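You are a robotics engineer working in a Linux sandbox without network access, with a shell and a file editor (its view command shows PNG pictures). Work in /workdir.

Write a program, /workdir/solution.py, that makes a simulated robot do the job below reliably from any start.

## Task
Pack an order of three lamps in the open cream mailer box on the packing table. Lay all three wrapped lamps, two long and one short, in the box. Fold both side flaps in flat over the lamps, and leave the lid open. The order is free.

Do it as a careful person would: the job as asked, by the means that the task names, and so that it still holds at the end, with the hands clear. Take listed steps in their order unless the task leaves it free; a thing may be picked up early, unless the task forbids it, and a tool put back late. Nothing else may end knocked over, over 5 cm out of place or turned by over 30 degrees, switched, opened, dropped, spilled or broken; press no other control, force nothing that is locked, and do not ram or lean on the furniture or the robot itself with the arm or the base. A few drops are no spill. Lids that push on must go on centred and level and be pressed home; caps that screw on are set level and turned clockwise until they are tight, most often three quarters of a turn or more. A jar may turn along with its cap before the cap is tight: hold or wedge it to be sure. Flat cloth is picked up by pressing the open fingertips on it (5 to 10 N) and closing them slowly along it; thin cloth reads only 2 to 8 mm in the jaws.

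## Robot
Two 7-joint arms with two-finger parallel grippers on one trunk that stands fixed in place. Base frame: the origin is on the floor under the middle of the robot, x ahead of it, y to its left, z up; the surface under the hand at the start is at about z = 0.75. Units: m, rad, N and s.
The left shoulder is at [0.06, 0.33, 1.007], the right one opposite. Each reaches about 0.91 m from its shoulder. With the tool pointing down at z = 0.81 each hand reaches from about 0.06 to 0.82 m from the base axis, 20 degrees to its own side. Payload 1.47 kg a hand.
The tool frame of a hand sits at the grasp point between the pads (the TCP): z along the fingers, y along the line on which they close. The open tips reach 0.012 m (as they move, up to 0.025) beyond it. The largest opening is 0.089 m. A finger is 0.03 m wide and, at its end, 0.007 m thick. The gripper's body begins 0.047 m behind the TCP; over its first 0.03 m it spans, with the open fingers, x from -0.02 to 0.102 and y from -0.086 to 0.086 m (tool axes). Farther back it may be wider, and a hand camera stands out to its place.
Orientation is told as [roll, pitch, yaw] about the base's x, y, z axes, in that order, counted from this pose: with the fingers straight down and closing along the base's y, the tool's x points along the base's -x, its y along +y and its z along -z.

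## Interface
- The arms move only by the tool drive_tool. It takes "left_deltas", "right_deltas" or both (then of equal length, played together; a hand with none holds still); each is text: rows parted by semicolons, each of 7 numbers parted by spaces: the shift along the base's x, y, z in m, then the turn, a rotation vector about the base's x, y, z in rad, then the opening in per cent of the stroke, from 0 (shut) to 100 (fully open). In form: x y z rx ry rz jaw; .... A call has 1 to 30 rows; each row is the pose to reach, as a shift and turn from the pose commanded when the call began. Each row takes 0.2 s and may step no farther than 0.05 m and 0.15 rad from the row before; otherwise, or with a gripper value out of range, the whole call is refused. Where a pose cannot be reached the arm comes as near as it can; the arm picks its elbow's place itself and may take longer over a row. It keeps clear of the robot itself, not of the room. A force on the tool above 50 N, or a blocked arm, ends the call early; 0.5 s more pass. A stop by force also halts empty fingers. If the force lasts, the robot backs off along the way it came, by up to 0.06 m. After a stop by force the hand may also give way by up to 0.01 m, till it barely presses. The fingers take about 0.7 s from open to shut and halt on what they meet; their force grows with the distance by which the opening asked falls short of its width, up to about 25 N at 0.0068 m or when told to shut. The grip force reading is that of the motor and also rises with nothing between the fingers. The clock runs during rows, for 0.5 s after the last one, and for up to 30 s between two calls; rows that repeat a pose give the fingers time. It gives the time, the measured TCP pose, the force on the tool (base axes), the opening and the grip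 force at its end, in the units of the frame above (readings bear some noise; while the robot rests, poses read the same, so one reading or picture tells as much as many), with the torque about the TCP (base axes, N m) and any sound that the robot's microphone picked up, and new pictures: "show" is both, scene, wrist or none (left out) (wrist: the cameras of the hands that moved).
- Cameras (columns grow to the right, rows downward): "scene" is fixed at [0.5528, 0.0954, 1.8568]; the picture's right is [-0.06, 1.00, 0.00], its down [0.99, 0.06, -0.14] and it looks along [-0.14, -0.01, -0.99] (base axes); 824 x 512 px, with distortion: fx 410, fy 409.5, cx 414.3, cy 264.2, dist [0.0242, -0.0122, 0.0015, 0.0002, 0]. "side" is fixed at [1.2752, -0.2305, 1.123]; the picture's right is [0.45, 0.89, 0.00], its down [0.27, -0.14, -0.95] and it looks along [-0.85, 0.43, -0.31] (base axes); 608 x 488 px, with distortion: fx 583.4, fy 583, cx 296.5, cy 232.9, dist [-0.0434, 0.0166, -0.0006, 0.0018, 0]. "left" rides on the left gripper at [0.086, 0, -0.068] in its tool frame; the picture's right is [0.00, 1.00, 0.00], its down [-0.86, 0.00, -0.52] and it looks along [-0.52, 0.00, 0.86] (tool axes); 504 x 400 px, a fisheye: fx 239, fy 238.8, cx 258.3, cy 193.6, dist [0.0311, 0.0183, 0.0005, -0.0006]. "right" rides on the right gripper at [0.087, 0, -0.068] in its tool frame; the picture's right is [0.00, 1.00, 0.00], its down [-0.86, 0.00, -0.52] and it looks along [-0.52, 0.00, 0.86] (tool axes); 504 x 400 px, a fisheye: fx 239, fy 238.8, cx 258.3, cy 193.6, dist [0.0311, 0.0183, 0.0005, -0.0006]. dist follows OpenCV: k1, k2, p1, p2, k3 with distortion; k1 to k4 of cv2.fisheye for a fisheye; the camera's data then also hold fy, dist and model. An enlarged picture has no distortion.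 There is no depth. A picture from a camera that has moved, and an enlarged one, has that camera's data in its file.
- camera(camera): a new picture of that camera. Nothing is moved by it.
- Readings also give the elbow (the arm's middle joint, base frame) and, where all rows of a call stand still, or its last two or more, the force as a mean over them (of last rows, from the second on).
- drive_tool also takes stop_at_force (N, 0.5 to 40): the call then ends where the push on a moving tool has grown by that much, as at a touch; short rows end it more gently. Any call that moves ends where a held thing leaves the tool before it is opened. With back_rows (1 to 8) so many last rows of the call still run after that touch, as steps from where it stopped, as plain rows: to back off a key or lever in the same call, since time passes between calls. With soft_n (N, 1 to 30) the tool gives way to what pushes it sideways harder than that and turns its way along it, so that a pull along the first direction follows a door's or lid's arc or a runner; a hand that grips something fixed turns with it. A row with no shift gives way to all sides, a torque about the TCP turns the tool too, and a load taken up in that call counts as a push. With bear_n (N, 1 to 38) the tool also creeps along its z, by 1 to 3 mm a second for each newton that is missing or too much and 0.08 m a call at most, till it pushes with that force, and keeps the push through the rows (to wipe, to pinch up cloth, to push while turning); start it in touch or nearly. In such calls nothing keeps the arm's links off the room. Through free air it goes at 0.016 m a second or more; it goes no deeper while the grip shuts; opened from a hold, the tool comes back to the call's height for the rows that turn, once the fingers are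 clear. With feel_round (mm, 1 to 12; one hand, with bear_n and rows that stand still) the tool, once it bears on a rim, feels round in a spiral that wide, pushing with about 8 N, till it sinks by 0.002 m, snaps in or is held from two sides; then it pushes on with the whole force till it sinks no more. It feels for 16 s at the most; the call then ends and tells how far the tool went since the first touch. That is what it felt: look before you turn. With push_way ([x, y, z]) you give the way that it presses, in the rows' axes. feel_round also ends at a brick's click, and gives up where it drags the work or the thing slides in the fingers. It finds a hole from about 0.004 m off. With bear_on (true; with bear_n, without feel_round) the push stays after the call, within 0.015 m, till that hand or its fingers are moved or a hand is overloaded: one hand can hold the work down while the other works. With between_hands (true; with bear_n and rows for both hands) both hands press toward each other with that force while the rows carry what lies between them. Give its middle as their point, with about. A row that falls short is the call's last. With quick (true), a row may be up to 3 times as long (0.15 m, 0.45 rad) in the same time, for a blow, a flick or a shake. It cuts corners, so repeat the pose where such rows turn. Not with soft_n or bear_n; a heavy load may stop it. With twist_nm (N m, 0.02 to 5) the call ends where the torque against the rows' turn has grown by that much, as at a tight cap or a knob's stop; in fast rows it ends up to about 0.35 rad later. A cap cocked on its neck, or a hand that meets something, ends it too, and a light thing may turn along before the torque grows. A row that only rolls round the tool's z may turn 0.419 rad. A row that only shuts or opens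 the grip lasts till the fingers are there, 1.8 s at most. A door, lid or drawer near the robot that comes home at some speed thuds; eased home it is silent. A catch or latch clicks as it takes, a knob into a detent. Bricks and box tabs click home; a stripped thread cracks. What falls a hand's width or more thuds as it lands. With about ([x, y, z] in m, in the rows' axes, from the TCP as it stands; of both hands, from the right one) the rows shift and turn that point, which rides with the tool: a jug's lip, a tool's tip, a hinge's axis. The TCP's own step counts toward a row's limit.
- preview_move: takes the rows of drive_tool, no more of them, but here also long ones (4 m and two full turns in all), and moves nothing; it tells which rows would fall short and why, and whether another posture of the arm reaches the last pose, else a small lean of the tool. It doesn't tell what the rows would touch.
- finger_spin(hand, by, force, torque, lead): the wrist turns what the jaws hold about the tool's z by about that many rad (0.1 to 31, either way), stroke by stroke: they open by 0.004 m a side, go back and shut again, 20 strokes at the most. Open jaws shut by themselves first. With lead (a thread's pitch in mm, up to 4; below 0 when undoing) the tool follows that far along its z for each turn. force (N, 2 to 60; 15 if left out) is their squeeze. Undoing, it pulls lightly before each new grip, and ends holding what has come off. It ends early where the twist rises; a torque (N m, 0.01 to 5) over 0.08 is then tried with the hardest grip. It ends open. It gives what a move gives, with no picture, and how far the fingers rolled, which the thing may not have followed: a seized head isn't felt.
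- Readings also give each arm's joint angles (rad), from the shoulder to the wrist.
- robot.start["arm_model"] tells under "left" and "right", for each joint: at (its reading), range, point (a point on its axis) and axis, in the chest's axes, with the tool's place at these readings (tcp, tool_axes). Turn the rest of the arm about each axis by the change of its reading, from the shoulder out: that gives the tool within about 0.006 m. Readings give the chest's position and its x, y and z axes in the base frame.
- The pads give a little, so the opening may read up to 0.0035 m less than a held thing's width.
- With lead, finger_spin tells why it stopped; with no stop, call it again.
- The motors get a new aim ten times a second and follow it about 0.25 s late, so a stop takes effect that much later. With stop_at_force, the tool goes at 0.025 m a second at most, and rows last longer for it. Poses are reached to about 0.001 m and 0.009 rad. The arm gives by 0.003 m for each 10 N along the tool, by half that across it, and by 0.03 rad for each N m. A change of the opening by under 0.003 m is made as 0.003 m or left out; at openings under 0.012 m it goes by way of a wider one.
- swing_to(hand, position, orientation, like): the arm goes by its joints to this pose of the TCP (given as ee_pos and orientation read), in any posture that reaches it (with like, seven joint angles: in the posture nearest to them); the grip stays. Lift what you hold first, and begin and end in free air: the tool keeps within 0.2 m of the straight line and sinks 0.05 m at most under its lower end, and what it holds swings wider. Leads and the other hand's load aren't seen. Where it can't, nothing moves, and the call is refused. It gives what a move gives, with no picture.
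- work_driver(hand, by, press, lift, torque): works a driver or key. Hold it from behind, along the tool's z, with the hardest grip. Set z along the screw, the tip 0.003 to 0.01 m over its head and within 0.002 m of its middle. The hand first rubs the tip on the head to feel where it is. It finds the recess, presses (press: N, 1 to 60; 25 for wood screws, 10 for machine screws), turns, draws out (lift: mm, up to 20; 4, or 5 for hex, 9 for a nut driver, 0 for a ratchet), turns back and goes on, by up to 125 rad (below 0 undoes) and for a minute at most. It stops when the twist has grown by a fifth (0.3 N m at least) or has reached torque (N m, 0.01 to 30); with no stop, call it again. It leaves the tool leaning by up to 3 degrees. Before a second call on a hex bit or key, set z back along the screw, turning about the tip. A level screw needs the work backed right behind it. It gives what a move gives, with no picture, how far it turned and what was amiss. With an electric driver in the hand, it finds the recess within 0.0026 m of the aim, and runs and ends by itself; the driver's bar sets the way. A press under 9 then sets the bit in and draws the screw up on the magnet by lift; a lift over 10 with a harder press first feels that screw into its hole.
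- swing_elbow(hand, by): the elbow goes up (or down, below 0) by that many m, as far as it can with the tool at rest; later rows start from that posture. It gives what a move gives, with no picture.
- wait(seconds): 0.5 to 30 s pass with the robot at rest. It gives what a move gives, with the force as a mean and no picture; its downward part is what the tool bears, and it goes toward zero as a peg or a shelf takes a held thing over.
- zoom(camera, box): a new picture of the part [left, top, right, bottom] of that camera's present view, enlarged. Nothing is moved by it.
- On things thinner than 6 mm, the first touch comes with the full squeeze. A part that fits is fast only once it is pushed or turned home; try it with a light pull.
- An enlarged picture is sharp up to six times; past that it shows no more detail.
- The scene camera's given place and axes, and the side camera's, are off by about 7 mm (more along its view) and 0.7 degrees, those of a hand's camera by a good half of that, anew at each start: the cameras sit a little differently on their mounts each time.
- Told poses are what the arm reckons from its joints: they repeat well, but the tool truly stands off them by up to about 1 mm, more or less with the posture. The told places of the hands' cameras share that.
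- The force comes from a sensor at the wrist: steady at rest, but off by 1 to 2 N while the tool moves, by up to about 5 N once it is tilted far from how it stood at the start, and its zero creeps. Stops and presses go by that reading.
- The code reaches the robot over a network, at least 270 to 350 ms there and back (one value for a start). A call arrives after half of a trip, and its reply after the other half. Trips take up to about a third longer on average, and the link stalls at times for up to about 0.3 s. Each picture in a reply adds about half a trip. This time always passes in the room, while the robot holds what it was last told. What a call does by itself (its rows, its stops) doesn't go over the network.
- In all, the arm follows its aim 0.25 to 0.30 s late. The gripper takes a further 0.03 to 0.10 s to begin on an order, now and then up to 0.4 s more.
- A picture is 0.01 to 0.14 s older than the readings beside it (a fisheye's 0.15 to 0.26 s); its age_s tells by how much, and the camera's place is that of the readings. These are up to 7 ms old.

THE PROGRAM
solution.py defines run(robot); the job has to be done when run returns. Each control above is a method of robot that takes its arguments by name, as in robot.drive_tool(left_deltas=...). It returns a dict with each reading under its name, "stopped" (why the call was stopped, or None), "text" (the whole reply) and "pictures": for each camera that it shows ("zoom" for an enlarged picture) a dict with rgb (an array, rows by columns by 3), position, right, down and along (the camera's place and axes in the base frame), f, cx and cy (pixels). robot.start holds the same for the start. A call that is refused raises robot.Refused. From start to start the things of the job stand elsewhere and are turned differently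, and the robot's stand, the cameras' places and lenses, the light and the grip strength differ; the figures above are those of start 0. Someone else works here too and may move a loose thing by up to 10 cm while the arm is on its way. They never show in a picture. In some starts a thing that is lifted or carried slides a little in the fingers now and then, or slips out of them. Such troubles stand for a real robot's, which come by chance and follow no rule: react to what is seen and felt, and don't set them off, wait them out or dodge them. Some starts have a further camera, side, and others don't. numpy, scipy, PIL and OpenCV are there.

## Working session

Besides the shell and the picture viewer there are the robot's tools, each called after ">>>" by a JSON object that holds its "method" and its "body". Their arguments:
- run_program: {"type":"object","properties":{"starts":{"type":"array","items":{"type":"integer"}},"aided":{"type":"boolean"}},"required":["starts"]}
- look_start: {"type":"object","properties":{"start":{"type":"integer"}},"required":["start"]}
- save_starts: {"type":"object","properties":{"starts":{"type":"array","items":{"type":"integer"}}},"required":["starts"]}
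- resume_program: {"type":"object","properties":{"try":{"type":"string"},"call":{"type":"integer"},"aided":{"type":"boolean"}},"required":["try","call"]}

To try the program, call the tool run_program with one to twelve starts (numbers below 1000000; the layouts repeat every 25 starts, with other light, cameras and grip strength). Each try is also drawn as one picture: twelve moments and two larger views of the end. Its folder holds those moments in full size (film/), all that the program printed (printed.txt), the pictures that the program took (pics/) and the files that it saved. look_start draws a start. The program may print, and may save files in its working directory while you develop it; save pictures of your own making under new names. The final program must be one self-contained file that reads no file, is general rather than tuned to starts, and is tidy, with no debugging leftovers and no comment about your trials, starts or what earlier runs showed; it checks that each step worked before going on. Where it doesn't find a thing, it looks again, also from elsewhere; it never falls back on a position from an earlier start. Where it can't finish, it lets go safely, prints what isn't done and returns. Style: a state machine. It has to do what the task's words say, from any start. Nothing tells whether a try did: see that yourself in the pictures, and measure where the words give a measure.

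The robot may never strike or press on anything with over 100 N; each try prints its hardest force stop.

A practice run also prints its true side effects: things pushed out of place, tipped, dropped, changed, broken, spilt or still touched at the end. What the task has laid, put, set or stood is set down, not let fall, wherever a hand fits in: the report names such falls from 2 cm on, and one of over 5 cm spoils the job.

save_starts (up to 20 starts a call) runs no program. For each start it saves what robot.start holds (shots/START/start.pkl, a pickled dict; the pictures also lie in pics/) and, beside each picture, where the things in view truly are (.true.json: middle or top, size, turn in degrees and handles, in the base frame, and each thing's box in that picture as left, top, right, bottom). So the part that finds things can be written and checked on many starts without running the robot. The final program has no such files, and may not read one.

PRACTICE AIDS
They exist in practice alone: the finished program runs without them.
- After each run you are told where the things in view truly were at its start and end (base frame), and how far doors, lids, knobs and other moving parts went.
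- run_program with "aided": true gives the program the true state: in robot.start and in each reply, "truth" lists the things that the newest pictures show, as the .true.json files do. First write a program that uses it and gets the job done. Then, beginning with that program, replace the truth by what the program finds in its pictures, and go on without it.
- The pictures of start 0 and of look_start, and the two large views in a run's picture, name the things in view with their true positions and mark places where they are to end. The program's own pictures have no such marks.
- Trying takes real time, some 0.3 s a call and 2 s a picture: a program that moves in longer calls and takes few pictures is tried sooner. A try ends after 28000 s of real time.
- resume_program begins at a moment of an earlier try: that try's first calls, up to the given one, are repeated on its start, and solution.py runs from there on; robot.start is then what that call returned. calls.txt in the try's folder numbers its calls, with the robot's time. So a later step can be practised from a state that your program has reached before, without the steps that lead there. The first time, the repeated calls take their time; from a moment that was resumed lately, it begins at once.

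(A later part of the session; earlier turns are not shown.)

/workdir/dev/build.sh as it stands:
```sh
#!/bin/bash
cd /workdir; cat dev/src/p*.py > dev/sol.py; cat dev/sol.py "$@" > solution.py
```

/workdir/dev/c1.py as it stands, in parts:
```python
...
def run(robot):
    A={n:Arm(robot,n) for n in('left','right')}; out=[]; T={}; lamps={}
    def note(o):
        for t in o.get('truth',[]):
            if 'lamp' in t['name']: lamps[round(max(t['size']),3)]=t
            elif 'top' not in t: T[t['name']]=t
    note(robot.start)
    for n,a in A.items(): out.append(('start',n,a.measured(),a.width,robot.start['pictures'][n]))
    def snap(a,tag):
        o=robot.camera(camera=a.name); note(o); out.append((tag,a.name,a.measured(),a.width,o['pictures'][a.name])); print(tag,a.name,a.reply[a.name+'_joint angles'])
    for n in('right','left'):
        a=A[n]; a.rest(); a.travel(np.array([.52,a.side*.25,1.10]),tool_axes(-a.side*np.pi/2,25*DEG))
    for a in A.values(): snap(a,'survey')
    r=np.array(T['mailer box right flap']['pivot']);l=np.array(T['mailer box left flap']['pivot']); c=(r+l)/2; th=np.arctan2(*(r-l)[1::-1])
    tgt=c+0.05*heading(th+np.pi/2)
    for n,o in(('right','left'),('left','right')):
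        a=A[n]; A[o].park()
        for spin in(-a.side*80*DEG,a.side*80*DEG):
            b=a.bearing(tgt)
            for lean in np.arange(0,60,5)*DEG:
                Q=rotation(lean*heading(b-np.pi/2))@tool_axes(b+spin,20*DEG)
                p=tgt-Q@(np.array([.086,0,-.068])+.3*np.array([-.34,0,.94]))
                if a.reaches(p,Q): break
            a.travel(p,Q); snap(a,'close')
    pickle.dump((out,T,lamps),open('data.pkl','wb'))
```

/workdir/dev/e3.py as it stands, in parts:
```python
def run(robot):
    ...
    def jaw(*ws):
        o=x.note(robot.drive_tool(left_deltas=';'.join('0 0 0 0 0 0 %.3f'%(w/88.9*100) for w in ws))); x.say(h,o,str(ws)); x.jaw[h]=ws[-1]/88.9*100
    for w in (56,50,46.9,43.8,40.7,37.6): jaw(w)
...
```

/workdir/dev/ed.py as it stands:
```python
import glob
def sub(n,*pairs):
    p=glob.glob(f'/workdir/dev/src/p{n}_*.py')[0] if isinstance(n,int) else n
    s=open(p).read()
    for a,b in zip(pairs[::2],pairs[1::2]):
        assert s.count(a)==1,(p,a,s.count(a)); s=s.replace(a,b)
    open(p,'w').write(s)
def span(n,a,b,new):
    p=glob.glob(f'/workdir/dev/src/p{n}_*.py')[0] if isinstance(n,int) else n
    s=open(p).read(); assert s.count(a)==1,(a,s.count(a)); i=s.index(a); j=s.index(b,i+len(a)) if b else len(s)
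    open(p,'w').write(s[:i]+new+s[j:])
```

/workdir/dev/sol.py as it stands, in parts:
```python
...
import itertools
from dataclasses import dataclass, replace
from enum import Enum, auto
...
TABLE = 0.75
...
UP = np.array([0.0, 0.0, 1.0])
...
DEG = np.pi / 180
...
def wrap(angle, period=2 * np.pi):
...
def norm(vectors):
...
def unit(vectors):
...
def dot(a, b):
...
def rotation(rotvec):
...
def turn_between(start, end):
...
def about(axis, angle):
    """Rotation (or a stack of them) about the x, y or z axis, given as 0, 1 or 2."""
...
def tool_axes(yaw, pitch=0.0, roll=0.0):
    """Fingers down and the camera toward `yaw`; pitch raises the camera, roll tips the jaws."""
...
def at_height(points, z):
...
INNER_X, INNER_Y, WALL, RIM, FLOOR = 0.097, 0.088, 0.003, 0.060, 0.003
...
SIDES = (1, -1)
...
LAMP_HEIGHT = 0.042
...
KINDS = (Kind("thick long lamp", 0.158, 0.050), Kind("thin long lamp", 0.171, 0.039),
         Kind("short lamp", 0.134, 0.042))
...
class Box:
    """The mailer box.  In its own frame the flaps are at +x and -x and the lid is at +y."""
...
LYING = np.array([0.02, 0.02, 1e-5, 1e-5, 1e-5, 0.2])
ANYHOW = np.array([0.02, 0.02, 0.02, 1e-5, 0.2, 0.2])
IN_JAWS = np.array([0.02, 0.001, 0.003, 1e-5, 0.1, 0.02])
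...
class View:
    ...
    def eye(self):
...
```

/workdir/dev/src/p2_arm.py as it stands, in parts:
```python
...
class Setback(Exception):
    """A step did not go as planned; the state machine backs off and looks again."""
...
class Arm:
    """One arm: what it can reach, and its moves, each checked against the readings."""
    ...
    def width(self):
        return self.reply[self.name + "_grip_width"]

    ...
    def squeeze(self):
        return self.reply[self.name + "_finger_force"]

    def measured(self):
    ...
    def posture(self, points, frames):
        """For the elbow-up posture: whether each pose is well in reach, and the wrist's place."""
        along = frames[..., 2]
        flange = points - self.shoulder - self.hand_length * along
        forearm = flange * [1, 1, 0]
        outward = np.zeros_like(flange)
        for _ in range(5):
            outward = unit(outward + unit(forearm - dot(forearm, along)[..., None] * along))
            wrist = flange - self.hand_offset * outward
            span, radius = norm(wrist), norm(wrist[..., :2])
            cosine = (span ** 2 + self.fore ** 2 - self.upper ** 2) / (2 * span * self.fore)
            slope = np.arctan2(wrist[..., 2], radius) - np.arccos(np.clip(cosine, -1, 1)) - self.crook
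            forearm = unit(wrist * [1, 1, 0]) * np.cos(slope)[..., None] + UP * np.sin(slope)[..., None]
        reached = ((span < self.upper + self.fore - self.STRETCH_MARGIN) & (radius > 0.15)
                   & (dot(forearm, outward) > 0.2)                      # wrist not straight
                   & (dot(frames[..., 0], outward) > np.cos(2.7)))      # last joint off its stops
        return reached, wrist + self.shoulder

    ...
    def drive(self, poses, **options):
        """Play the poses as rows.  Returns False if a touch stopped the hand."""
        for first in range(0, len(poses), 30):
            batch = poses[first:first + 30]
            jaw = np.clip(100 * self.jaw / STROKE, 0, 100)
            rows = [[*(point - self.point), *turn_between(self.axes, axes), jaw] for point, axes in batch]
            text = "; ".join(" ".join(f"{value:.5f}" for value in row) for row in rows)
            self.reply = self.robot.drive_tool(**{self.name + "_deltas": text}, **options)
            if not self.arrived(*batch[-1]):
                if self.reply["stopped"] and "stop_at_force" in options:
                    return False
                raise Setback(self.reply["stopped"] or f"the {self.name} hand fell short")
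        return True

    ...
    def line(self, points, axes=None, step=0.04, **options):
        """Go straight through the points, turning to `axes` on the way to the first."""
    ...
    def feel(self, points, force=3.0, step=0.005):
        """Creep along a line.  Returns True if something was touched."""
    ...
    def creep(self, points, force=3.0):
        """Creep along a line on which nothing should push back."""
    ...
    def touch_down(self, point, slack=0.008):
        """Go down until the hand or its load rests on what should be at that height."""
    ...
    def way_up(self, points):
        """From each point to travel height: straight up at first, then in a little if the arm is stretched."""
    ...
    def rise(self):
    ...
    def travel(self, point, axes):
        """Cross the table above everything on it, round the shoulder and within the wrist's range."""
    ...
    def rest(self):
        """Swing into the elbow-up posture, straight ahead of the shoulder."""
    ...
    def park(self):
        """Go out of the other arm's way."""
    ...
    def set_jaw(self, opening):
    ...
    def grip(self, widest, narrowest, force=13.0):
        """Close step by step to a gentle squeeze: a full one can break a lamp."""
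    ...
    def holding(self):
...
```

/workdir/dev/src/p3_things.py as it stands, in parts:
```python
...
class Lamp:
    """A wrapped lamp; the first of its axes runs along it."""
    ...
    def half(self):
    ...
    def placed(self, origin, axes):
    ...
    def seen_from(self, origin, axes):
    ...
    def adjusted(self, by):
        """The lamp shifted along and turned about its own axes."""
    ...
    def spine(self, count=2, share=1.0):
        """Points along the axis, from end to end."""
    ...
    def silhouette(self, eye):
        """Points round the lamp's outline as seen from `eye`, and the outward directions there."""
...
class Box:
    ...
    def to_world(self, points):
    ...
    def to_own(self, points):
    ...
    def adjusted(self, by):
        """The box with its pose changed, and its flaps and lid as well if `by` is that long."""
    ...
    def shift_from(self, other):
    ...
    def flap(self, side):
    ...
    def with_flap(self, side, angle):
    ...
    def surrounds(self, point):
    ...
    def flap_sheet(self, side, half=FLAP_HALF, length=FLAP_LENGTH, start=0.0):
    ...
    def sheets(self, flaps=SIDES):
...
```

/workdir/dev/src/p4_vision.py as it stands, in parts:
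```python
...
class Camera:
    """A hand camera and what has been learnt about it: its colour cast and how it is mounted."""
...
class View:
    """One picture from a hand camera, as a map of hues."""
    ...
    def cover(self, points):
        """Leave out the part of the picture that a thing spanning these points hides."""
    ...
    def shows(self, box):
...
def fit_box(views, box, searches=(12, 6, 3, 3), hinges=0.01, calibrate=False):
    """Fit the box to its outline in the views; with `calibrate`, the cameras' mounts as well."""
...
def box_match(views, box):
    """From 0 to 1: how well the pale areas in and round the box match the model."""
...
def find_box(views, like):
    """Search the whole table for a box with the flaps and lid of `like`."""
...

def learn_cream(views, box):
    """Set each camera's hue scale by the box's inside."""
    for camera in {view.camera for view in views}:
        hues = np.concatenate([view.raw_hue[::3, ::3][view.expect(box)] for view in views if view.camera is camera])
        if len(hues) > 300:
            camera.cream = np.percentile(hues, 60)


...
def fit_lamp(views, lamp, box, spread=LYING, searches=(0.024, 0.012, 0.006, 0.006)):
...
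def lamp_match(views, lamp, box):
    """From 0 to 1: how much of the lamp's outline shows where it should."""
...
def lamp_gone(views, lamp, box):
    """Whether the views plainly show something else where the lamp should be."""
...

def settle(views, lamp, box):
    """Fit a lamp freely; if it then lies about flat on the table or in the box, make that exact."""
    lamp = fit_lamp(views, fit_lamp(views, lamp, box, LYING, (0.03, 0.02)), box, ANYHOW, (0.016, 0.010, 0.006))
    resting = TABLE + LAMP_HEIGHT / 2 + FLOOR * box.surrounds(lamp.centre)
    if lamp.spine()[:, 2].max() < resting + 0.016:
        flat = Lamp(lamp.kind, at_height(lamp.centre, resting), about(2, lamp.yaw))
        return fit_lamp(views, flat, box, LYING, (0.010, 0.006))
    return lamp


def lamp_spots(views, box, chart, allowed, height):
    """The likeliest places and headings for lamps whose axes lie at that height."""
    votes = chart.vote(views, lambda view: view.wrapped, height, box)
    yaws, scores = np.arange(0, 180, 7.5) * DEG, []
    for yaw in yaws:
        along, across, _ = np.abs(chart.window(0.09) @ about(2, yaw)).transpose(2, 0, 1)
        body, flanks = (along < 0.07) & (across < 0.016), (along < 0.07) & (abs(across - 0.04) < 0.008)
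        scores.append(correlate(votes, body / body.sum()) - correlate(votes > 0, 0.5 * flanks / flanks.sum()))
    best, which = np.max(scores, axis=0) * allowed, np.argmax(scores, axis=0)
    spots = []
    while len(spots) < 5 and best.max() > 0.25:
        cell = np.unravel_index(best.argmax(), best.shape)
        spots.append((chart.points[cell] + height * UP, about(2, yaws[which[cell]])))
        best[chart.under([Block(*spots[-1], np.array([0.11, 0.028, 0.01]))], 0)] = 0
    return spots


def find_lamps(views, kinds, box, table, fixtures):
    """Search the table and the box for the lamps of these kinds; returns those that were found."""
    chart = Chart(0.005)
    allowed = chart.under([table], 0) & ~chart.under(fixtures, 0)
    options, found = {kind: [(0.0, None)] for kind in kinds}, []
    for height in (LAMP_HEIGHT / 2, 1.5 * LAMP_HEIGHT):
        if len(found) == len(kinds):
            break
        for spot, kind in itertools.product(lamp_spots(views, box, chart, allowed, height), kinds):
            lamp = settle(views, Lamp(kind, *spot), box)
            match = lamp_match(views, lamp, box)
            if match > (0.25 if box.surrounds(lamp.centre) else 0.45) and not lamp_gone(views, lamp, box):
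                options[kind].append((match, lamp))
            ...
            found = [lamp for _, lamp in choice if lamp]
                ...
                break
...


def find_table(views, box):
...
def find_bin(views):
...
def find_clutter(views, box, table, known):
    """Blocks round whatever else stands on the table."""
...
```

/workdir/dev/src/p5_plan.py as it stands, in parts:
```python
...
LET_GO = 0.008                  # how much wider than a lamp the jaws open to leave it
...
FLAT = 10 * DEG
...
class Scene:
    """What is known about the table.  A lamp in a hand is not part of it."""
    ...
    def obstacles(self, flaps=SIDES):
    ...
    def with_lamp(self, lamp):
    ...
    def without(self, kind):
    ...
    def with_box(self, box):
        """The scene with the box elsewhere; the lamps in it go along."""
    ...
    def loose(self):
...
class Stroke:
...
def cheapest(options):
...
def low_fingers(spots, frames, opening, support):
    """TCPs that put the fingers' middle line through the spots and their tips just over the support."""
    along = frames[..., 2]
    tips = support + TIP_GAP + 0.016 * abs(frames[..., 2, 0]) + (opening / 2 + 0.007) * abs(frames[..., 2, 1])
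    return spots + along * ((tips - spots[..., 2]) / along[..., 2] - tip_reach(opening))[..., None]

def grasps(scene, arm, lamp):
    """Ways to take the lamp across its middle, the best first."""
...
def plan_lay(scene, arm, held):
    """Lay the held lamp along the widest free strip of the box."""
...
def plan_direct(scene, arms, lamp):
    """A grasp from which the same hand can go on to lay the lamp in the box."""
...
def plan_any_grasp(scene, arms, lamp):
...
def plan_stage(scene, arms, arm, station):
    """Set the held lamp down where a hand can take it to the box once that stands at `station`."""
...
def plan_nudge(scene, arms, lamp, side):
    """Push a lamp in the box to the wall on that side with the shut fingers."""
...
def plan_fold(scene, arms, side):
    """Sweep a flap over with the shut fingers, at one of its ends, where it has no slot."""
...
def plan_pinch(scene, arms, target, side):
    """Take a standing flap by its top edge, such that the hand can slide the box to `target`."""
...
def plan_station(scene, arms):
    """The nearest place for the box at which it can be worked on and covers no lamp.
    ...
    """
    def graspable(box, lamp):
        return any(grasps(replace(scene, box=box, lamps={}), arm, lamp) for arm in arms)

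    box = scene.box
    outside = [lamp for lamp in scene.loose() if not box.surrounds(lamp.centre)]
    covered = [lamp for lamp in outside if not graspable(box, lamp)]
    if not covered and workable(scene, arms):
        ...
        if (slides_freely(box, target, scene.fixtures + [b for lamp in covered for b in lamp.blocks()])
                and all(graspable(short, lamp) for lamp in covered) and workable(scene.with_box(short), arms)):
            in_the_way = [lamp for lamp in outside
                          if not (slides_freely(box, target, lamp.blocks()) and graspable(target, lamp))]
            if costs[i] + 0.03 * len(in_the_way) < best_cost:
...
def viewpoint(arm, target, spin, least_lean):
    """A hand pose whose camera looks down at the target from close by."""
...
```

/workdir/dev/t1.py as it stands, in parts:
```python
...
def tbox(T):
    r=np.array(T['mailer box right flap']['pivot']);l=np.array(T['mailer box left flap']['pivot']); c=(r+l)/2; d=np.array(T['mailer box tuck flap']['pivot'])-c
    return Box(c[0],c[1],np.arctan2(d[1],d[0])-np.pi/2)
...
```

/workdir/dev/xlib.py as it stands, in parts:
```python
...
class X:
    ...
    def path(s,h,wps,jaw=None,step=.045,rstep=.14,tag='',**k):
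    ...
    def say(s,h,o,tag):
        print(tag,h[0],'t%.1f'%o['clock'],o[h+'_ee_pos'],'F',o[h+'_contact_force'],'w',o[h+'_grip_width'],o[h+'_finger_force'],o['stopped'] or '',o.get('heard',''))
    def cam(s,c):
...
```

```bash
cd /workdir; python - <<'E'
import sys; sys.path.insert(0,'/workdir/dev')
from ed import *
span(2,'        along = frames[..., 2]\n        flange','        return reached, wrist','''        def off_axis(vectors):
            return vectors - dot(vectors, along)[..., None] * along

        along = frames[..., 2]
        flange = points - self.shoulder - self.hand_length * along
        outward = ahead = unit(off_axis(flange * [1, 1, 0]))
        for _ in range(5):
            wrist = flange - self.hand_offset * outward
            span, radius, level = norm(wrist), norm(wrist[..., :2]), unit(wrist * [1, 1, 0])
            cosine = (span ** 2 + self.fore ** 2 - self.upper ** 2) / (2 * span * self.fore)
            slope = np.arctan2(wrist[..., 2], radius) - np.arccos(np.clip(cosine, -1, 1)) - self.crook
            forearm = level * np.cos(slope)[..., None] + UP * np.sin(slope)[..., None]
            bend = dot(forearm, ahead)
            outward = unit(outward + unit(off_axis(forearm) + np.maximum(0.2 - bend, 0)[..., None] * ahead))
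        sideways = np.abs(np.cross(level, along)[..., 2])
        reached = ((span < self.upper + self.fore - self.STRETCH_MARGIN) & (radius > 0.15)
                   & (bend > np.minimum(2 * sideways - 0.3, 0.1))       # a straight wrist cannot lean sideways
                   & (dot(frames[..., 0], outward) > np.cos(2.7)))      # the last joint stays off its stops
''')
sub(4,'''            match = lamp_match(views, lamp, box)
''','''            match = lamp_match(views, lamp, box) - 0.15 * (lamp.centre[2] > TABLE + LAMP_HEIGHT / 2 + 2 * FLOOR)
''')
sub(5,'''    def graspable(box, lamp):
        return any(grasps(replace(scene, box=box, lamps={}), arm, lamp) for arm in arms)
''','''    def graspable(box, lamp, at_most=np.inf):
        grasp = plan_any_grasp(replace(scene, box=box, lamps={}, fixtures=[]), arms, lamp)
        return grasp and grasp.cost < at_most
''','if not graspable(box, lamp)]','if not graspable(box, lamp, 5.0)]','all(graspable(short, lamp) for','all(graspable(short, lamp, 1.5) for','graspable(target, lamp))]','graspable(target, lamp, 2.5))]')
E
cat > dev/src/p6_job.py <<'E'
# --------------------------------------------------------------------------- the job

class State(Enum):
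    START = auto()
    SURVEY = auto()         # look the whole table over
    CHOOSE = auto()         # decide on the next step from what is known
    SLIDE = auto()          # bring the box within reach or off a lamp, or put it back
    PICK = auto()
    LAY = auto()            # the held lamp into the box
    STAGE = auto()          # the held lamp onto the table, for a better grasp
    NUDGE = auto()          # a lamp in the box to the wall, to make room
    FOLD = auto()
    RECOVER = auto()
    GIVE_UP = auto()
    DONE = auto()


class Packer:
    """The state machine.  Each state is the method of its name, which returns the next state."""

    MOST_STEPS, MOST_SETBACKS = 140, 14

    def __init__(self, robot):
        self.robot = robot
        self.arms = [Arm(robot, name) for name in ("left", "right")]
        self.cameras = {arm: Camera(robot.start["pictures"][arm.name]) for arm in self.arms}
        self.scene = None
        self.kind = self.side = self.station = None     # what the chosen step is about
        self.slid = np.zeros(3)                         # how far the hands have moved the box
        self.surveys = 0
        self.fresh = False                              # nothing was touched since the last survey

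    def run(self):
        state, setbacks = State.START, 0
        for _ in range(self.MOST_STEPS):
            try:
                state = getattr(self, state.name.lower())()
            except (Setback, self.robot.Refused) as trouble:
                print(f"{state.name.lower()}: {trouble}")
                setbacks += 1
                state = State.RECOVER if setbacks < self.MOST_SETBACKS else State.GIVE_UP
            if state is State.DONE:
                return
        self.give_up()

    # ---- states

    def start(self):
        for arm in sorted(self.arms, key=lambda arm: arm.side * arm.point[1]):
            arm.rest()
        return State.SURVEY

    def survey(self):
        aside = (0, 25 * DEG, -25 * DEG)[self.surveys % 3]      # each survey looks from elsewhere
        self.surveys += 1
        views = []
        for arm in self.arms:
            for point, axes in (([0.44, arm.side * 0.30, 1.08], tool_axes(aside, 8 * DEG)),
                                ([0.52, arm.side * 0.25, 1.10], tool_axes(aside - arm.side * 80 * DEG, 25 * DEG))):
                self.go(arm, np.array(point), axes)
                views.append(self.snap(arm))
        box = find_box(views, self.scene.box if self.scene else Box(0.0, 0.0, 0.0))
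        if box_match(views, box) < 0.6:
            raise Setback("the box is not to be seen")
        for arm in reversed(self.arms):
            for spin in (-80 * DEG, 80 * DEG):
                pose = viewpoint(arm, box.to_world([0, 0.05, RIM]), arm.side * spin + aside, abs(aside))
                if pose:
                    self.go(arm, *pose)
                    views.append(self.snap(arm))
        self.scene = self.read_scene(views, self.read_box(views, box))
        self.fresh = True
        return State.CHOOSE

    def choose(self):
        if self.holder():
            return State.LAY if plan_lay(self.scene, self.holder(), self.holder().load) else State.STAGE
        return self.choose_packing() if self.scene.loose() else self.choose_closing()

    def choose_packing(self):
        scene = self.scene
        self.station, in_the_way = plan_station(scene, self.arms)
        if self.station is not scene.box and not in_the_way:
            return State.SLIDE
        for lamp, side in self.off_the_walls():
            self.kind, self.side = lamp.kind, side
            return State.NUDGE
        candidates = in_the_way or [lamp for lamp in scene.loose() if scene.box.surrounds(lamp.centre)] or scene.loose()
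        options = [(stroke.cost, lamp.kind) for lamp in candidates if (stroke := self.plan_pick(lamp))]
        if not options:
            raise Setback("no lamp can be grasped")
        self.kind = min(options, key=lambda option: option[0] + KINDS.index(option[1]))[1]
        self.station = self.station if in_the_way else None
        return State.PICK

    def choose_closing(self):
        scene, box = self.scene, self.scene.box
        standing = [side for side in SIDES if box.flap(side) > FLAT]
        if self.out_of_place():
            self.station = box.adjusted(-self.slid)
            pinch, handle = self.plan_slide()
            if pinch:
                standing.remove(handle)
                if not standing:
                    return State.SLIDE
        if standing:
            self.side = min(standing, key=lambda side: box.flap_sheet(side).centre[0])
            return State.FOLD
        if not self.fresh:
            return State.SURVEY
        for arm in self.arms:
            arm.park()
        print("All three lamps lie in the box, both side flaps are folded in, and the lid is open.")
        return State.DONE

    def slide(self):
        pinch = self.approach(lambda: self.plan_slide()[0])
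        arm, box = pinch.arm, self.scene.box
        arm.creep(pinch.way)
        arm.set_jaw(0.0)
        point, axes = box.to_own(arm.point), box.axes.T @ arm.axes
        shift = self.station.shift_from(box)
        stages = [box.adjusted(share * shift) for share in np.linspace(0, 1, 25)]
        try:
            if not arm.drive([(stage.to_world(point), stage.axes @ axes) for stage in stages], stop_at_force=12):
                raise Setback("the box does not slide")
        finally:
            turned = arm.axes @ axes.T
            x, y, _ = arm.point - turned @ point
            self.scene = self.scene.with_box(replace(box, x=x, y=y, yaw=np.arctan2(turned[1, 0], turned[0, 0])))
            self.slid += self.scene.box.shift_from(box)
            arm.set_jaw(pinch.opening)
            arm.line(arm.point + turned @ box.axes.T @ (pinch.way[0] - pinch.way[1]), step=0.015)
        expected = self.scene.box
        self.withdraw(arm)
        self.slid += self.scene.box.shift_from(expected)
        return State.CHOOSE

    def pick(self):
        grasp = self.approach(lambda: self.plan_pick(self.scene.lamps[self.kind]))
        arm, width = grasp.arm, self.kind.width
        arm.creep(grasp.way)
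        self.look(arm)
        held = self.scene.lamps[self.kind].seen_from(arm.point, arm.axes)
        if abs(held.centre[0]) > 0.04 or abs(held.centre[1]) > 0.012:
            raise Setback(f"the {self.kind.name} is not between the fingers")
        if not arm.grip(width + 0.004, width):
            raise Setback(f"the {self.kind.name} was not gripped")
        arm.load = self.squared_in_jaws(held)
        self.scene = self.scene.without(self.kind)
        self.withdraw(arm)
        return State.STAGE if self.station else State.CHOOSE

    def lay(self):
        arm = self.holder()
        kind = arm.load.kind
        self.set_down(self.approach(lambda: plan_lay(self.scene, arm, arm.load)))
        if self.scene.lamps[kind] not in self.scene.packed():
            raise Setback(f"the {kind.name} does not lie well in the box")
        return State.CHOOSE

    def stage(self):
        self.set_down(self.approach(
            lambda: plan_stage(self.scene, self.arms, self.holder(), self.station or self.scene.box)))
        return State.CHOOSE

    def nudge(self):
        stroke = self.approach(lambda: plan_nudge(self.scene, self.arms, self.scene.lamps[self.kind], self.side))
        arm, box, lamp = stroke.arm, self.scene.box, self.scene.lamps[self.kind]
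        arm.creep(stroke.way[0])
        arm.feel(stroke.way[1], force=5.0, step=0.004)
        arm.line(arm.point + 0.006 * unit(stroke.way[0] - stroke.way[1]))
        x, _, z = box.to_own(lamp.centre)
        at_wall = box.to_world([x, self.side * (INNER_Y - lamp.half[1]), z])
        self.scene = self.scene.with_lamp(Lamp(self.kind, at_wall, box.axes))
        self.withdraw(arm)
        return State.CHOOSE

    def fold(self):
        stroke = self.approach(lambda: plan_fold(self.scene, self.arms, self.side))
        arm = stroke.arm
        arm.creep(stroke.way[0])
        arm.creep(stroke.way[1:-1], force=6.0)
        arm.touch_down(stroke.way[-1])
        self.scene = replace(self.scene, box=self.scene.box.with_flap(self.side, 0.0))
        self.withdraw(arm)
        return State.CHOOSE

    def recover(self):
        for arm in self.arms:
            if arm.load and not arm.holding():
                print(f"The {arm.load.kind.name} has slipped out of the {arm.name} hand.")
                arm.load = None
            arm.rise()
        self.station = None
        return State.SURVEY

    def give_up(self):
        for arm in self.arms:
            with suppress(Setback, self.robot.Refused):
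                if arm.load and arm.holding():
                    stroke = plan_stage(self.scene, self.arms, arm, self.scene.box)
                    if stroke:
                        self.go(arm, arm.way_up(stroke.way[0])[arm.HOVER], stroke.axes)
                    arm.feel(at_height(arm.point, TABLE + 0.02), step=0.003)
                    arm.set_jaw(arm.width + 2 * LET_GO)
                arm.load = None
                arm.park()
        packed = [lamp.kind for lamp in self.scene.packed()] if self.scene else []
        undone = [f"the {kind.name} is not in the box" for kind in KINDS if kind not in packed]
        if not self.scene or max(self.scene.box.flaps) > FLAT:
            undone.append("the side flaps are not both folded in")
        if self.out_of_place():
            undone.append("the box is not back in its place")
        print("Not done: " + ("; ".join(undone) or "the last check") + ".")
        return State.DONE

    # ---- decisions

    def holder(self):
        return next((arm for arm in self.arms if arm.load), None)

    def out_of_place(self):
        return norm(self.slid[:2]) > 0.015 or abs(self.slid[2]) > 8 * DEG

    def off_the_walls(self):
        """The packed lamps that have to make room, each with the side that it is to go to."""
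        box, packed = self.scene.box, self.scene.packed()
        sides = (-1, 1)
        if len(packed) == 1:            # the nearer wall, or else the one away from the robot
            sides = (1 if box.to_own(packed[0].centre)[1] + 0.02 * box.axes[0, 1] > 0 else -1,)
        return [(lamp, side) for lamp, side in zip(packed, sides)
                if side * box.to_own(lamp.centre)[1] + lamp.half[1] < INNER_Y - 0.009]

    def plan_pick(self, lamp):
        """A grasp that leads straight to the box, unless a much safer one is to be had."""
        anyhow = plan_any_grasp(self.scene, self.arms, lamp)
        return cheapest([plan_direct(self.scene, self.arms, lamp), anyhow and replace(anyhow, cost=anyhow.cost + 7)])

    def plan_slide(self):
        """The best pinch for sliding the box to its station, and the flap that it takes."""
        pinches = {plan_pinch(self.scene, self.arms, self.station, side): side for side in SIDES}
        return cheapest(pinches), pinches[cheapest(pinches)]

    @staticmethod
    def squared_in_jaws(held):
        """The closing jaws centre a lamp and turn it along their pads."""
        normal = np.sign(held.axes[1, 1]) * np.eye(3)[1]
        return Lamp(held.kind, held.centre * [1, 0, 1], rotation(np.cross(held.axes[:, 1], normal)) @ held.axes)

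    # ---- moves

    def go(self, arm, point, axes):
        for other in self.arms:
            if other is not arm:
                other.park()
        arm.travel(point, axes)

    def approach(self, plan):
        """Come down over a stroke's first point by stages, looking and planning anew at each."""
        self.fresh, stroke = False, plan()
        for _ in range(7):
            if not stroke:
                raise Setback("there is no safe way to do this")
            arm, steps = stroke.arm, stroke.arm.way_up(stroke.way[0])
            if not arm.load:
                arm.jaw = stroke.opening
            aligned = norm(turn_between(arm.axes, stroke.axes)) < 13 * DEG
            if aligned and norm(steps[arm.GATE] - arm.point) < 0.02:
                arm.line(steps[arm.GATE], stroke.axes)
                return stroke
            if aligned and norm(steps[arm.HOVER] - arm.point) < 0.04:
                arm.line(steps[[arm.HOVER, arm.GATE]], stroke.axes, step=0.02)
            else:
                self.go(arm, steps[arm.HOVER], stroke.axes)
            self.look(arm)
            stroke = plan()
        raise Setback("the plan keeps changing")

    def set_down(self, stroke):
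        arm = stroke.arm
        arm.touch_down(stroke.way[0])
        if not arm.holding():
            raise Setback("the hand is empty")
        lamp, arm.load = arm.load.placed(arm.point, arm.axes), None
        arm.set_jaw(max(stroke.opening, arm.width + LET_GO))
        self.scene = self.scene.with_lamp(laid_flat(lamp, self.scene.box))
        self.withdraw(arm)

    def withdraw(self, arm):
        arm.rise()
        self.look(arm)

    # ---- looking

    def snap(self, arm):
        """A view from that hand.  A lamp in its jaws is measured, and then left out of the view."""
        picture = self.robot.camera(camera=arm.name)["pictures"][arm.name]
        view = View(self.cameras[arm], picture, arm.measured(), arm.width)
        if arm.load:
            lamp = fit_lamp([view], arm.load.placed(*arm.measured()), self.scene.box, IN_JAWS)
            if not arm.holding() or lamp_gone([view], lamp, self.scene.box):
                raise Setback(f"the {lamp.kind.name} is not in the jaws as it was")
            arm.load = lamp.seen_from(*arm.measured())
            points, normals = lamp.silhouette(view.eye)
            view.cover(points + 0.005 * normals)
        return view

    def look(self, arm):
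        """Bring up to date what this hand has close before it; a thing that is not there is a setback."""
        view, box = self.snap(arm), self.scene.box
        if view.shows(box) and norm(view.eye - box.origin) < 0.42:
            box = fit_box([view], box, (24, 12, 6, 3), hinges=0.03)
            if box_match([view], box) < 0.8:
                raise Setback("the box is not as it was")
            self.scene = self.scene.with_box(box)
        for lamp in self.scene.lamps.values():
            if norm(view.eye - lamp.centre) < 0.36:
                lamp = fit_lamp([view], lamp, box)
                if lamp_gone([view], lamp, box):
                    raise Setback(f"the {lamp.kind.name} is not where it was")
                self.scene = self.scene.with_lamp(lamp)

    def read_box(self, views, box):
        learn_cream(views, box)
        box = fit_box(views, read_flaps(views, box), hinges=0.1)
        if any(view.shows(box) and box_match([view], box) < 0.7 for view in views):
            raise Setback("the pictures of the box do not agree")
        return fit_box(views, box, (12, 8, 5, 3, 3), hinges=0.03, calibrate=not self.scene)

    def read_scene(self, views, box):
        table, fixtures = find_table(views, box), find_bin(views)
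        kinds = [kind for kind in KINDS if not (self.holder() and self.holder().load.kind == kind)]
        lamps = find_lamps(views, kinds, box, table, fixtures)
        if self.scene and min(box.flaps) < 45 * DEG:        # a folded flap hides what was packed
            lamps.update({lamp.kind: lamp for lamp in self.scene.with_box(box).packed()
                          if lamp.kind not in lamps or box.surrounds(lamps[lamp.kind].centre)})
        for kind in kinds:
            if kind not in lamps:
                raise Setback(f"the {kind.name} is not to be seen")
        scene = Scene(box, lamps, table, fixtures)
        return replace(scene, fixtures=fixtures + find_clutter(views, box, table, scene.obstacles() + box.sheets()))


def run(robot):
    Packer(robot).run()
E
python - <<'E'
import sys; sys.path.insert(0,'/workdir/dev')
from ed import *
sub(1,'from dataclasses','from contextlib import suppress\nfrom dataclasses')
span(4,'def settle(','def lamp_spots','''def laid_flat(lamp, box):
    resting = TABLE + LAMP_HEIGHT / 2 + FLOOR * box.surrounds(lamp.centre)
    return Lamp(lamp.kind, at_height(lamp.centre, resting), about(2, lamp.yaw))


def settle(views, lamp, box):
    """Fit a lamp freely; if it then lies about flat on the table or in the box, make that exact."""
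    lamp = fit_lamp(views, fit_lamp(views, lamp, box, LYING, (0.03, 0.02)), box, ANYHOW, (0.016, 0.010, 0.006))
    flat = laid_flat(lamp, box)
    if lamp.spine()[:, 2].max() < flat.centre[2] + 0.016:
        return fit_lamp(views, flat, box, LYING, (0.010, 0.006))
    return lamp


''')
sub(4,'def learn_cream(','''def read_flaps(views, box):
    """The box with its flaps at whatever angles suit the views best."""
    for side in SIDES:
        angles = [box.flap(side), *np.arange(0, 141, 20) * DEG]
        box = max((box.with_flap(side, angle) for angle in angles), key=partial(box_match, views))
    return box


def learn_cream(''')
E
cat > dev/dbg.py <<'E'


# ======== debug tail
import pickle as _pk, time as _time, traceback as _tb
np.set_printoptions(precision=1, suppress=True, linewidth=200)
class _Spy:
    def __init__(s, r): s.r=r; s.start=r.start; s.Refused=r.Refused; s.truth=[]; s.pic=None; s.clock=0; s.f=open('log.txt','w'); s.n=0
    def log(s,*a): print(*a,file=s.f,flush=True)
    def __getattr__(s,k):
        def call(**kw):
            o=getattr(s.r,k)(**kw); s.n+=1; s.clock=o.get('clock',s.clock)
            if k=='camera': s.truth=o.get('truth') or []; s.pic=o['pictures'][kw['camera']]
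            elif k=='drive_tool':
                h='left' if 'left_deltas' in kw else 'right'
                s.log('      .',s.n,h[0],o[h+'_ee_pos'],'F',o[h+'_contact_force'],'w',o[h+'_grip_width'],o[h+'_finger_force'],'q',np.array(o[h+'_joint angles']))
                if o['stopped'] or o.get('heard'): s.log('    !',s.n,o['stopped'],o.get('heard',''),o[h+'_contact_force'])
            return o
        return call
def _terr(p,truth):
    out=[]; T={t['name']:t for t in truth if 'top' not in t}; sc=p.scene
    if not sc: return ''
    r,l=T.get('mailer box right flap'),T.get('mailer box left flap')
    if r and l:
        a,b=np.array(r['pivot']),np.array(l['pivot']); tb=Box(*((a+b)/2)[:2],np.arctan2(*(a-b)[1::-1]))
        out.append(f"box{sc.box.shift_from(tb)*[1e3,1e3,57]} true {r['now']},{l['now']}")
    L=dict(sc.lamps); h=p.holder()
    if h: L[h.load.kind]=h.load.placed(*h.measured())
    for t in truth:
        if 'lamp' in t['name']:
            k=min(KINDS,key=lambda k:abs(k.length-max(t['size'])))
            if k in L: out.append(f"{k.name[:5]}{np.r_[(L[k].centre-t['centre'])@L[k].axes*1e3,wrap(L[k].yaw-(t['yaw']+90)*DEG,np.pi)/DEG].round().astype(int)}"+(f"t{t.get('tilt')}" if t.get('tilt') else ''))
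    return ' '.join(out)
def _own(p):
    sc=p.scene
    if not sc: return ''
    b=sc.box; h=p.holder()
    return f"B({b.x:.3f},{b.y:.3f},{b.yaw/DEG:.1f}) f{np.array([*b.flaps,b.lid])/DEG} "+' '.join(f"{l.kind.name[:5]}{np.r_[b.to_own(l.centre)*1e3,wrap(l.yaw-b.yaw,np.pi)/DEG].round().astype(int)}" for l in sc.lamps.values() if b.surrounds(l.centre))+(f" held{np.r_[h.load.centre*1e3,np.arctan(h.load.axes[2,0]/h.load.axes[0,0])/DEG]}" if h else '')
class _P(Packer):
    shots=[]
    def snap(s,arm):
        rec=dict(n=s.robot.n+1,arm=arm.name,tool=arm.measured(),w=arm.width,mount=s.cameras[arm].mount,cream=s.cameras[arm].cream,load=arm.load and (KINDS.index(arm.load.kind),arm.load.centre,arm.load.axes),
                 box=s.scene and tuple(vars(s.scene.box)[k] for k in('x','y','yaw','flaps','lid')),lamps=s.scene and [(KINDS.index(k),l.centre,l.axes) for k,l in s.scene.lamps.items()],fix=s.scene and [(b.centre,b.axes,b.half) for b in [s.scene.table]+s.scene.fixtures],survey=s.surveys,state=s.now)
        try: s.view=super().snap(arm); return s.view
        finally: rec.update(pic={k:v for k,v in s.robot.pic.items()},truth=s.robot.truth); s.shots.append(rec)
    def look(s,arm,*a,**k):
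        try: return super().look(arm,*a,**k)
        finally: s.robot.log('   look',s.robot.n,arm.name[0],'z%.3f'%(arm.point[2]-TABLE),'m%.2f'%box_match([s.view],s.scene.box),_own(s),'|',_terr(s,s.robot.truth))
    def approach(s,*a,**k):
        st=super().approach(*a,**k); Q=st.axes
        s.robot.log(f"   stroke {st.arm.name} p{np.arcsin(Q[2,0])/DEG:.0f} r{np.arcsin(Q[2,1])/DEG:.0f} c{st.cost:.1f} o{st.opening:.3f}",st.way[-1]*1e3); return st
def _wrap(name):
    def f(s):
        s.now=name
        try: r=getattr(Packer,name)(s)
        except Exception as e: s.robot.log('SETBACK',name,s.robot.n,repr(e)); raise
        if name=='survey': s.robot.log('   surveyed',_own(s),'|',_terr(s,s.robot.truth),'fix',[b.centre[:2]*100 for b in s.scene.fixtures])
        if r is not State.CHOOSE: s.robot.log(r.name,s.robot.n,'t%.0f'%s.robot.clock,s.kind and s.kind.name,s.side,'slid',s.slid*[1e3,1e3,57])
        return r
    return f
for _s in State:
    if hasattr(Packer,_s.name.lower()): setattr(_P,_s.name.lower(),_wrap(_s.name.lower()))
def run(robot):
    p=_P(_Spy(robot))
    try: p.run()
    finally: _pk.dump(p.shots,open('shots.pkl','wb'))
E
bash dev/build.sh dev/dbg.py; python dev/t5.py 1 4 5 7 8 9 10 12 16 22 24
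```

```text
1 [-10  -2   0] [] 2.2s | ['r p20 r0 c0.9', 'l p20 r0 c1.5', 'r p20 r0 c0.9'] fold ['l p0 r0 c0.3', 'r p0 r0 c0.3'] pinch ['l p9 r20 c0.3', 'r p9 r-20 c0.3'] home [True, True] 0.3s
4 [-12   2   0] [] 3.1s | ['l p10 r0 c0.7', 'l p30 r0 c2.5', 'l p10 r0 c1.8'] fold ['l p0 r0 c0.3', 'l p10 r-0 c0.6'] pinch ['l p19 r20 c0.5', 'r p19 r-20 c0.5'] home [True, True] 0.3s
5 [0 8 0] [] 0.5s | ['l p10 r0 c0.7', 'l p10 r0 c0.8', 'l p10 r0 c0.7'] fold ['l p0 r0 c0.3', 'l p20 r-0 c1.0'] pinch ['l p9 r20 c0.3', 'NONE'] home [True, True] 0.2s
7 [ 4  0 11] [] 0.5s | ['l p20 r0 c1.4', 'l p20 r0 c1.4', 'l p20 r0 c1.1'] fold ['l p10 r0 c0.6', 'r p40 r-0 c1.7'] pinch ['l p9 r20 c0.3', 'NONE'] home [True, True] 0.3s
8 [4 0 0] [] 0.4s | ['l p10 r0 c0.7', 'l p10 r0 c0.7', 'l p20 r0 c0.9'] fold ['l p10 r-0 c0.6', 'l p0 r0 c0.3'] pinch ['l p9 r20 c0.3', 'l p9 r-20 c0.3'] home [True, True] 0.2s
9 [-4  0  0] [] 0.5s | ['l p10 r0 c0.7', 'l p20 r0 c6.5', 'l p10 r0 c0.7'] fold ['l p50 r-0 c2.0', 'l p0 r0 c0.3'] pinch ['NONE', 'l p9 r20 c0.3'] home [False, True] 0.2s
10 [-8  2  0] [] 0.9s | ['l p10 r0 c1.1', 'l p20 r0 c1.4', 'l p10 r0 c1.2'] fold ['l p0 r0 c0.3', 'l p20 r-0 c1.0'] pinch ['l p9 r-20 c0.3', 'NONE'] home [True, True] 0.3s
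12 [-4  0  0] [] 0.2s | ['l p20 r0 c0.9', 'l p20 r0 c0.9', 'l p20 r0 c0.9'] fold ['l p30 r0 c1.3', 'l p0 r0 c0.3'] pinch ['NONE', 'l p9 r-20 c0.3'] home [True, True] 0.2s
16 [0 0 0] [] 0.1s | ['l p10 r0 c0.7', 'l p10 r0 c0.7', 'l p10 r0 c0.7'] fold ['l p0 r0 c0.3', 'r p50 r0 c2.0'] 0.1s
22 [2 0 0] [] 0.1s | ['r p10 r0 c0.7', 'r p10 r0 c0.7', 'l p20 r0 c1.0'] fold ['l p30 r0 c1.3', 'l p0 r0 c0.3'] pinch ['NONE', 'l p9 r-20 c0.3'] home [True, True] 0.2s
24 [0 0 0] [] 0.1s | ['l p10 r0 c0.7', 'l p10 r0 c0.7', 'l p10 r0 c0.7'] fold ['l p-0 r-50 c3.2', 'l p0 r0 c0.3'] 0.1s
```

>>> {"method": "run_program", "body": {"starts": [2], "aided": true}}

```text
start 2: the program ran to its end; ended at 791 s after 290 calls; force stops 0; side effects: lamp was dropped, not set down; long wrapped lamp was let fall 17 cm into its place; picture: runs/013_start2/film.png
truly, at the start (base frame, m): long wrapped lamp middle [0.325, 0.059, 0.771], turned 108.0 degrees; mailer box top [0.654, 0.213, 0.753], turned -150.0 degrees; long wrapped lamp middle [0.397, -0.202, 0.771], turned 151.0 degrees; short wrapped lamp middle [0.357, 0.183, 0.771], turned -131.0 degrees; mailer box right flap middle [0.558, 0.154, 0.843], turned to 110.0 degrees (shut 0.0, open 180.0); mailer box left flap middle [0.753, 0.268, 0.843], turned to 110.0 degrees (shut 0.0, open 180.0); mailer box middle [0.654, 0.213, 0.78], turned -150.0 degrees; white weighing tray middle [0.595, 0.558, 0.762], turned -90.0 degrees; mailer box lid middle [0.745, 0.057, 0.81], turned to 180.9 degrees (shut 0.0, open 180.0)
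truly, at the end (base frame, m): long wrapped lamp middle [0.664, 0.243, 0.774], turned -104.0 degrees; mailer box top [0.653, 0.214, 0.753], turned -150.0 degrees; long wrapped lamp middle [0.679, 0.157, 0.774], turned 118.0 degrees; short wrapped lamp middle [0.357, 0.183, 0.771], turned -131.0 degrees; mailer box right flap middle [0.558, 0.155, 0.843], turned to 110.0 degrees (shut 0.0, open 180.0); mailer box left flap middle [0.752, 0.269, 0.843], turned to 110.1 degrees (shut 0.0, open 180.0); green pass sticker middle [0.55, 0.651, 0.751], turned -90.0 degrees; white weighing tray middle [0.595, 0.558, 0.762], turned -90.0 degrees
truly, parts that move: mailer box right flap turns from 0 (shut) to 180 (open) degrees: 110 at the start, 110 to 110 on the way, 110 at the end; mailer box left flap turns from 0 (shut) to 180 (open) degrees: 110 at the start, 110 to 110.1 on the way, 110.1 at the end; mailer box lid turns from 0 (shut) to 180 (open) degrees: 180.9 at the start, 180.9 to 181.4 on the way, 181.4 at the end; mailer box tuck flap turns from 90 (shut) to 0 (open) degrees: 68 at the start, 68 to 68 on the way, 68 at the end
lay: the left hand felt nothing under it
lay: the left hand felt nothing under it
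survey: the right hand fell short
pick: the thin long lamp was not gripped
survey: the thin long lamp is not to be seen
survey: the right hand fell short
survey: the thin long lamp is not to be seen
survey: the right hand fell short
survey: the right hand fell short
survey: the thin long lamp is not to be seen
survey: the thin long lamp is not to be seen
survey: the right hand fell short
survey: stopped in row 8 (left hand): the held thing left the tool; the commanded pose is now the measured one
choose: no lamp can be grasped
Not done: the thin long lamp is not in the box; the short lamp is not in the box; the side flaps are not both folded in.
```

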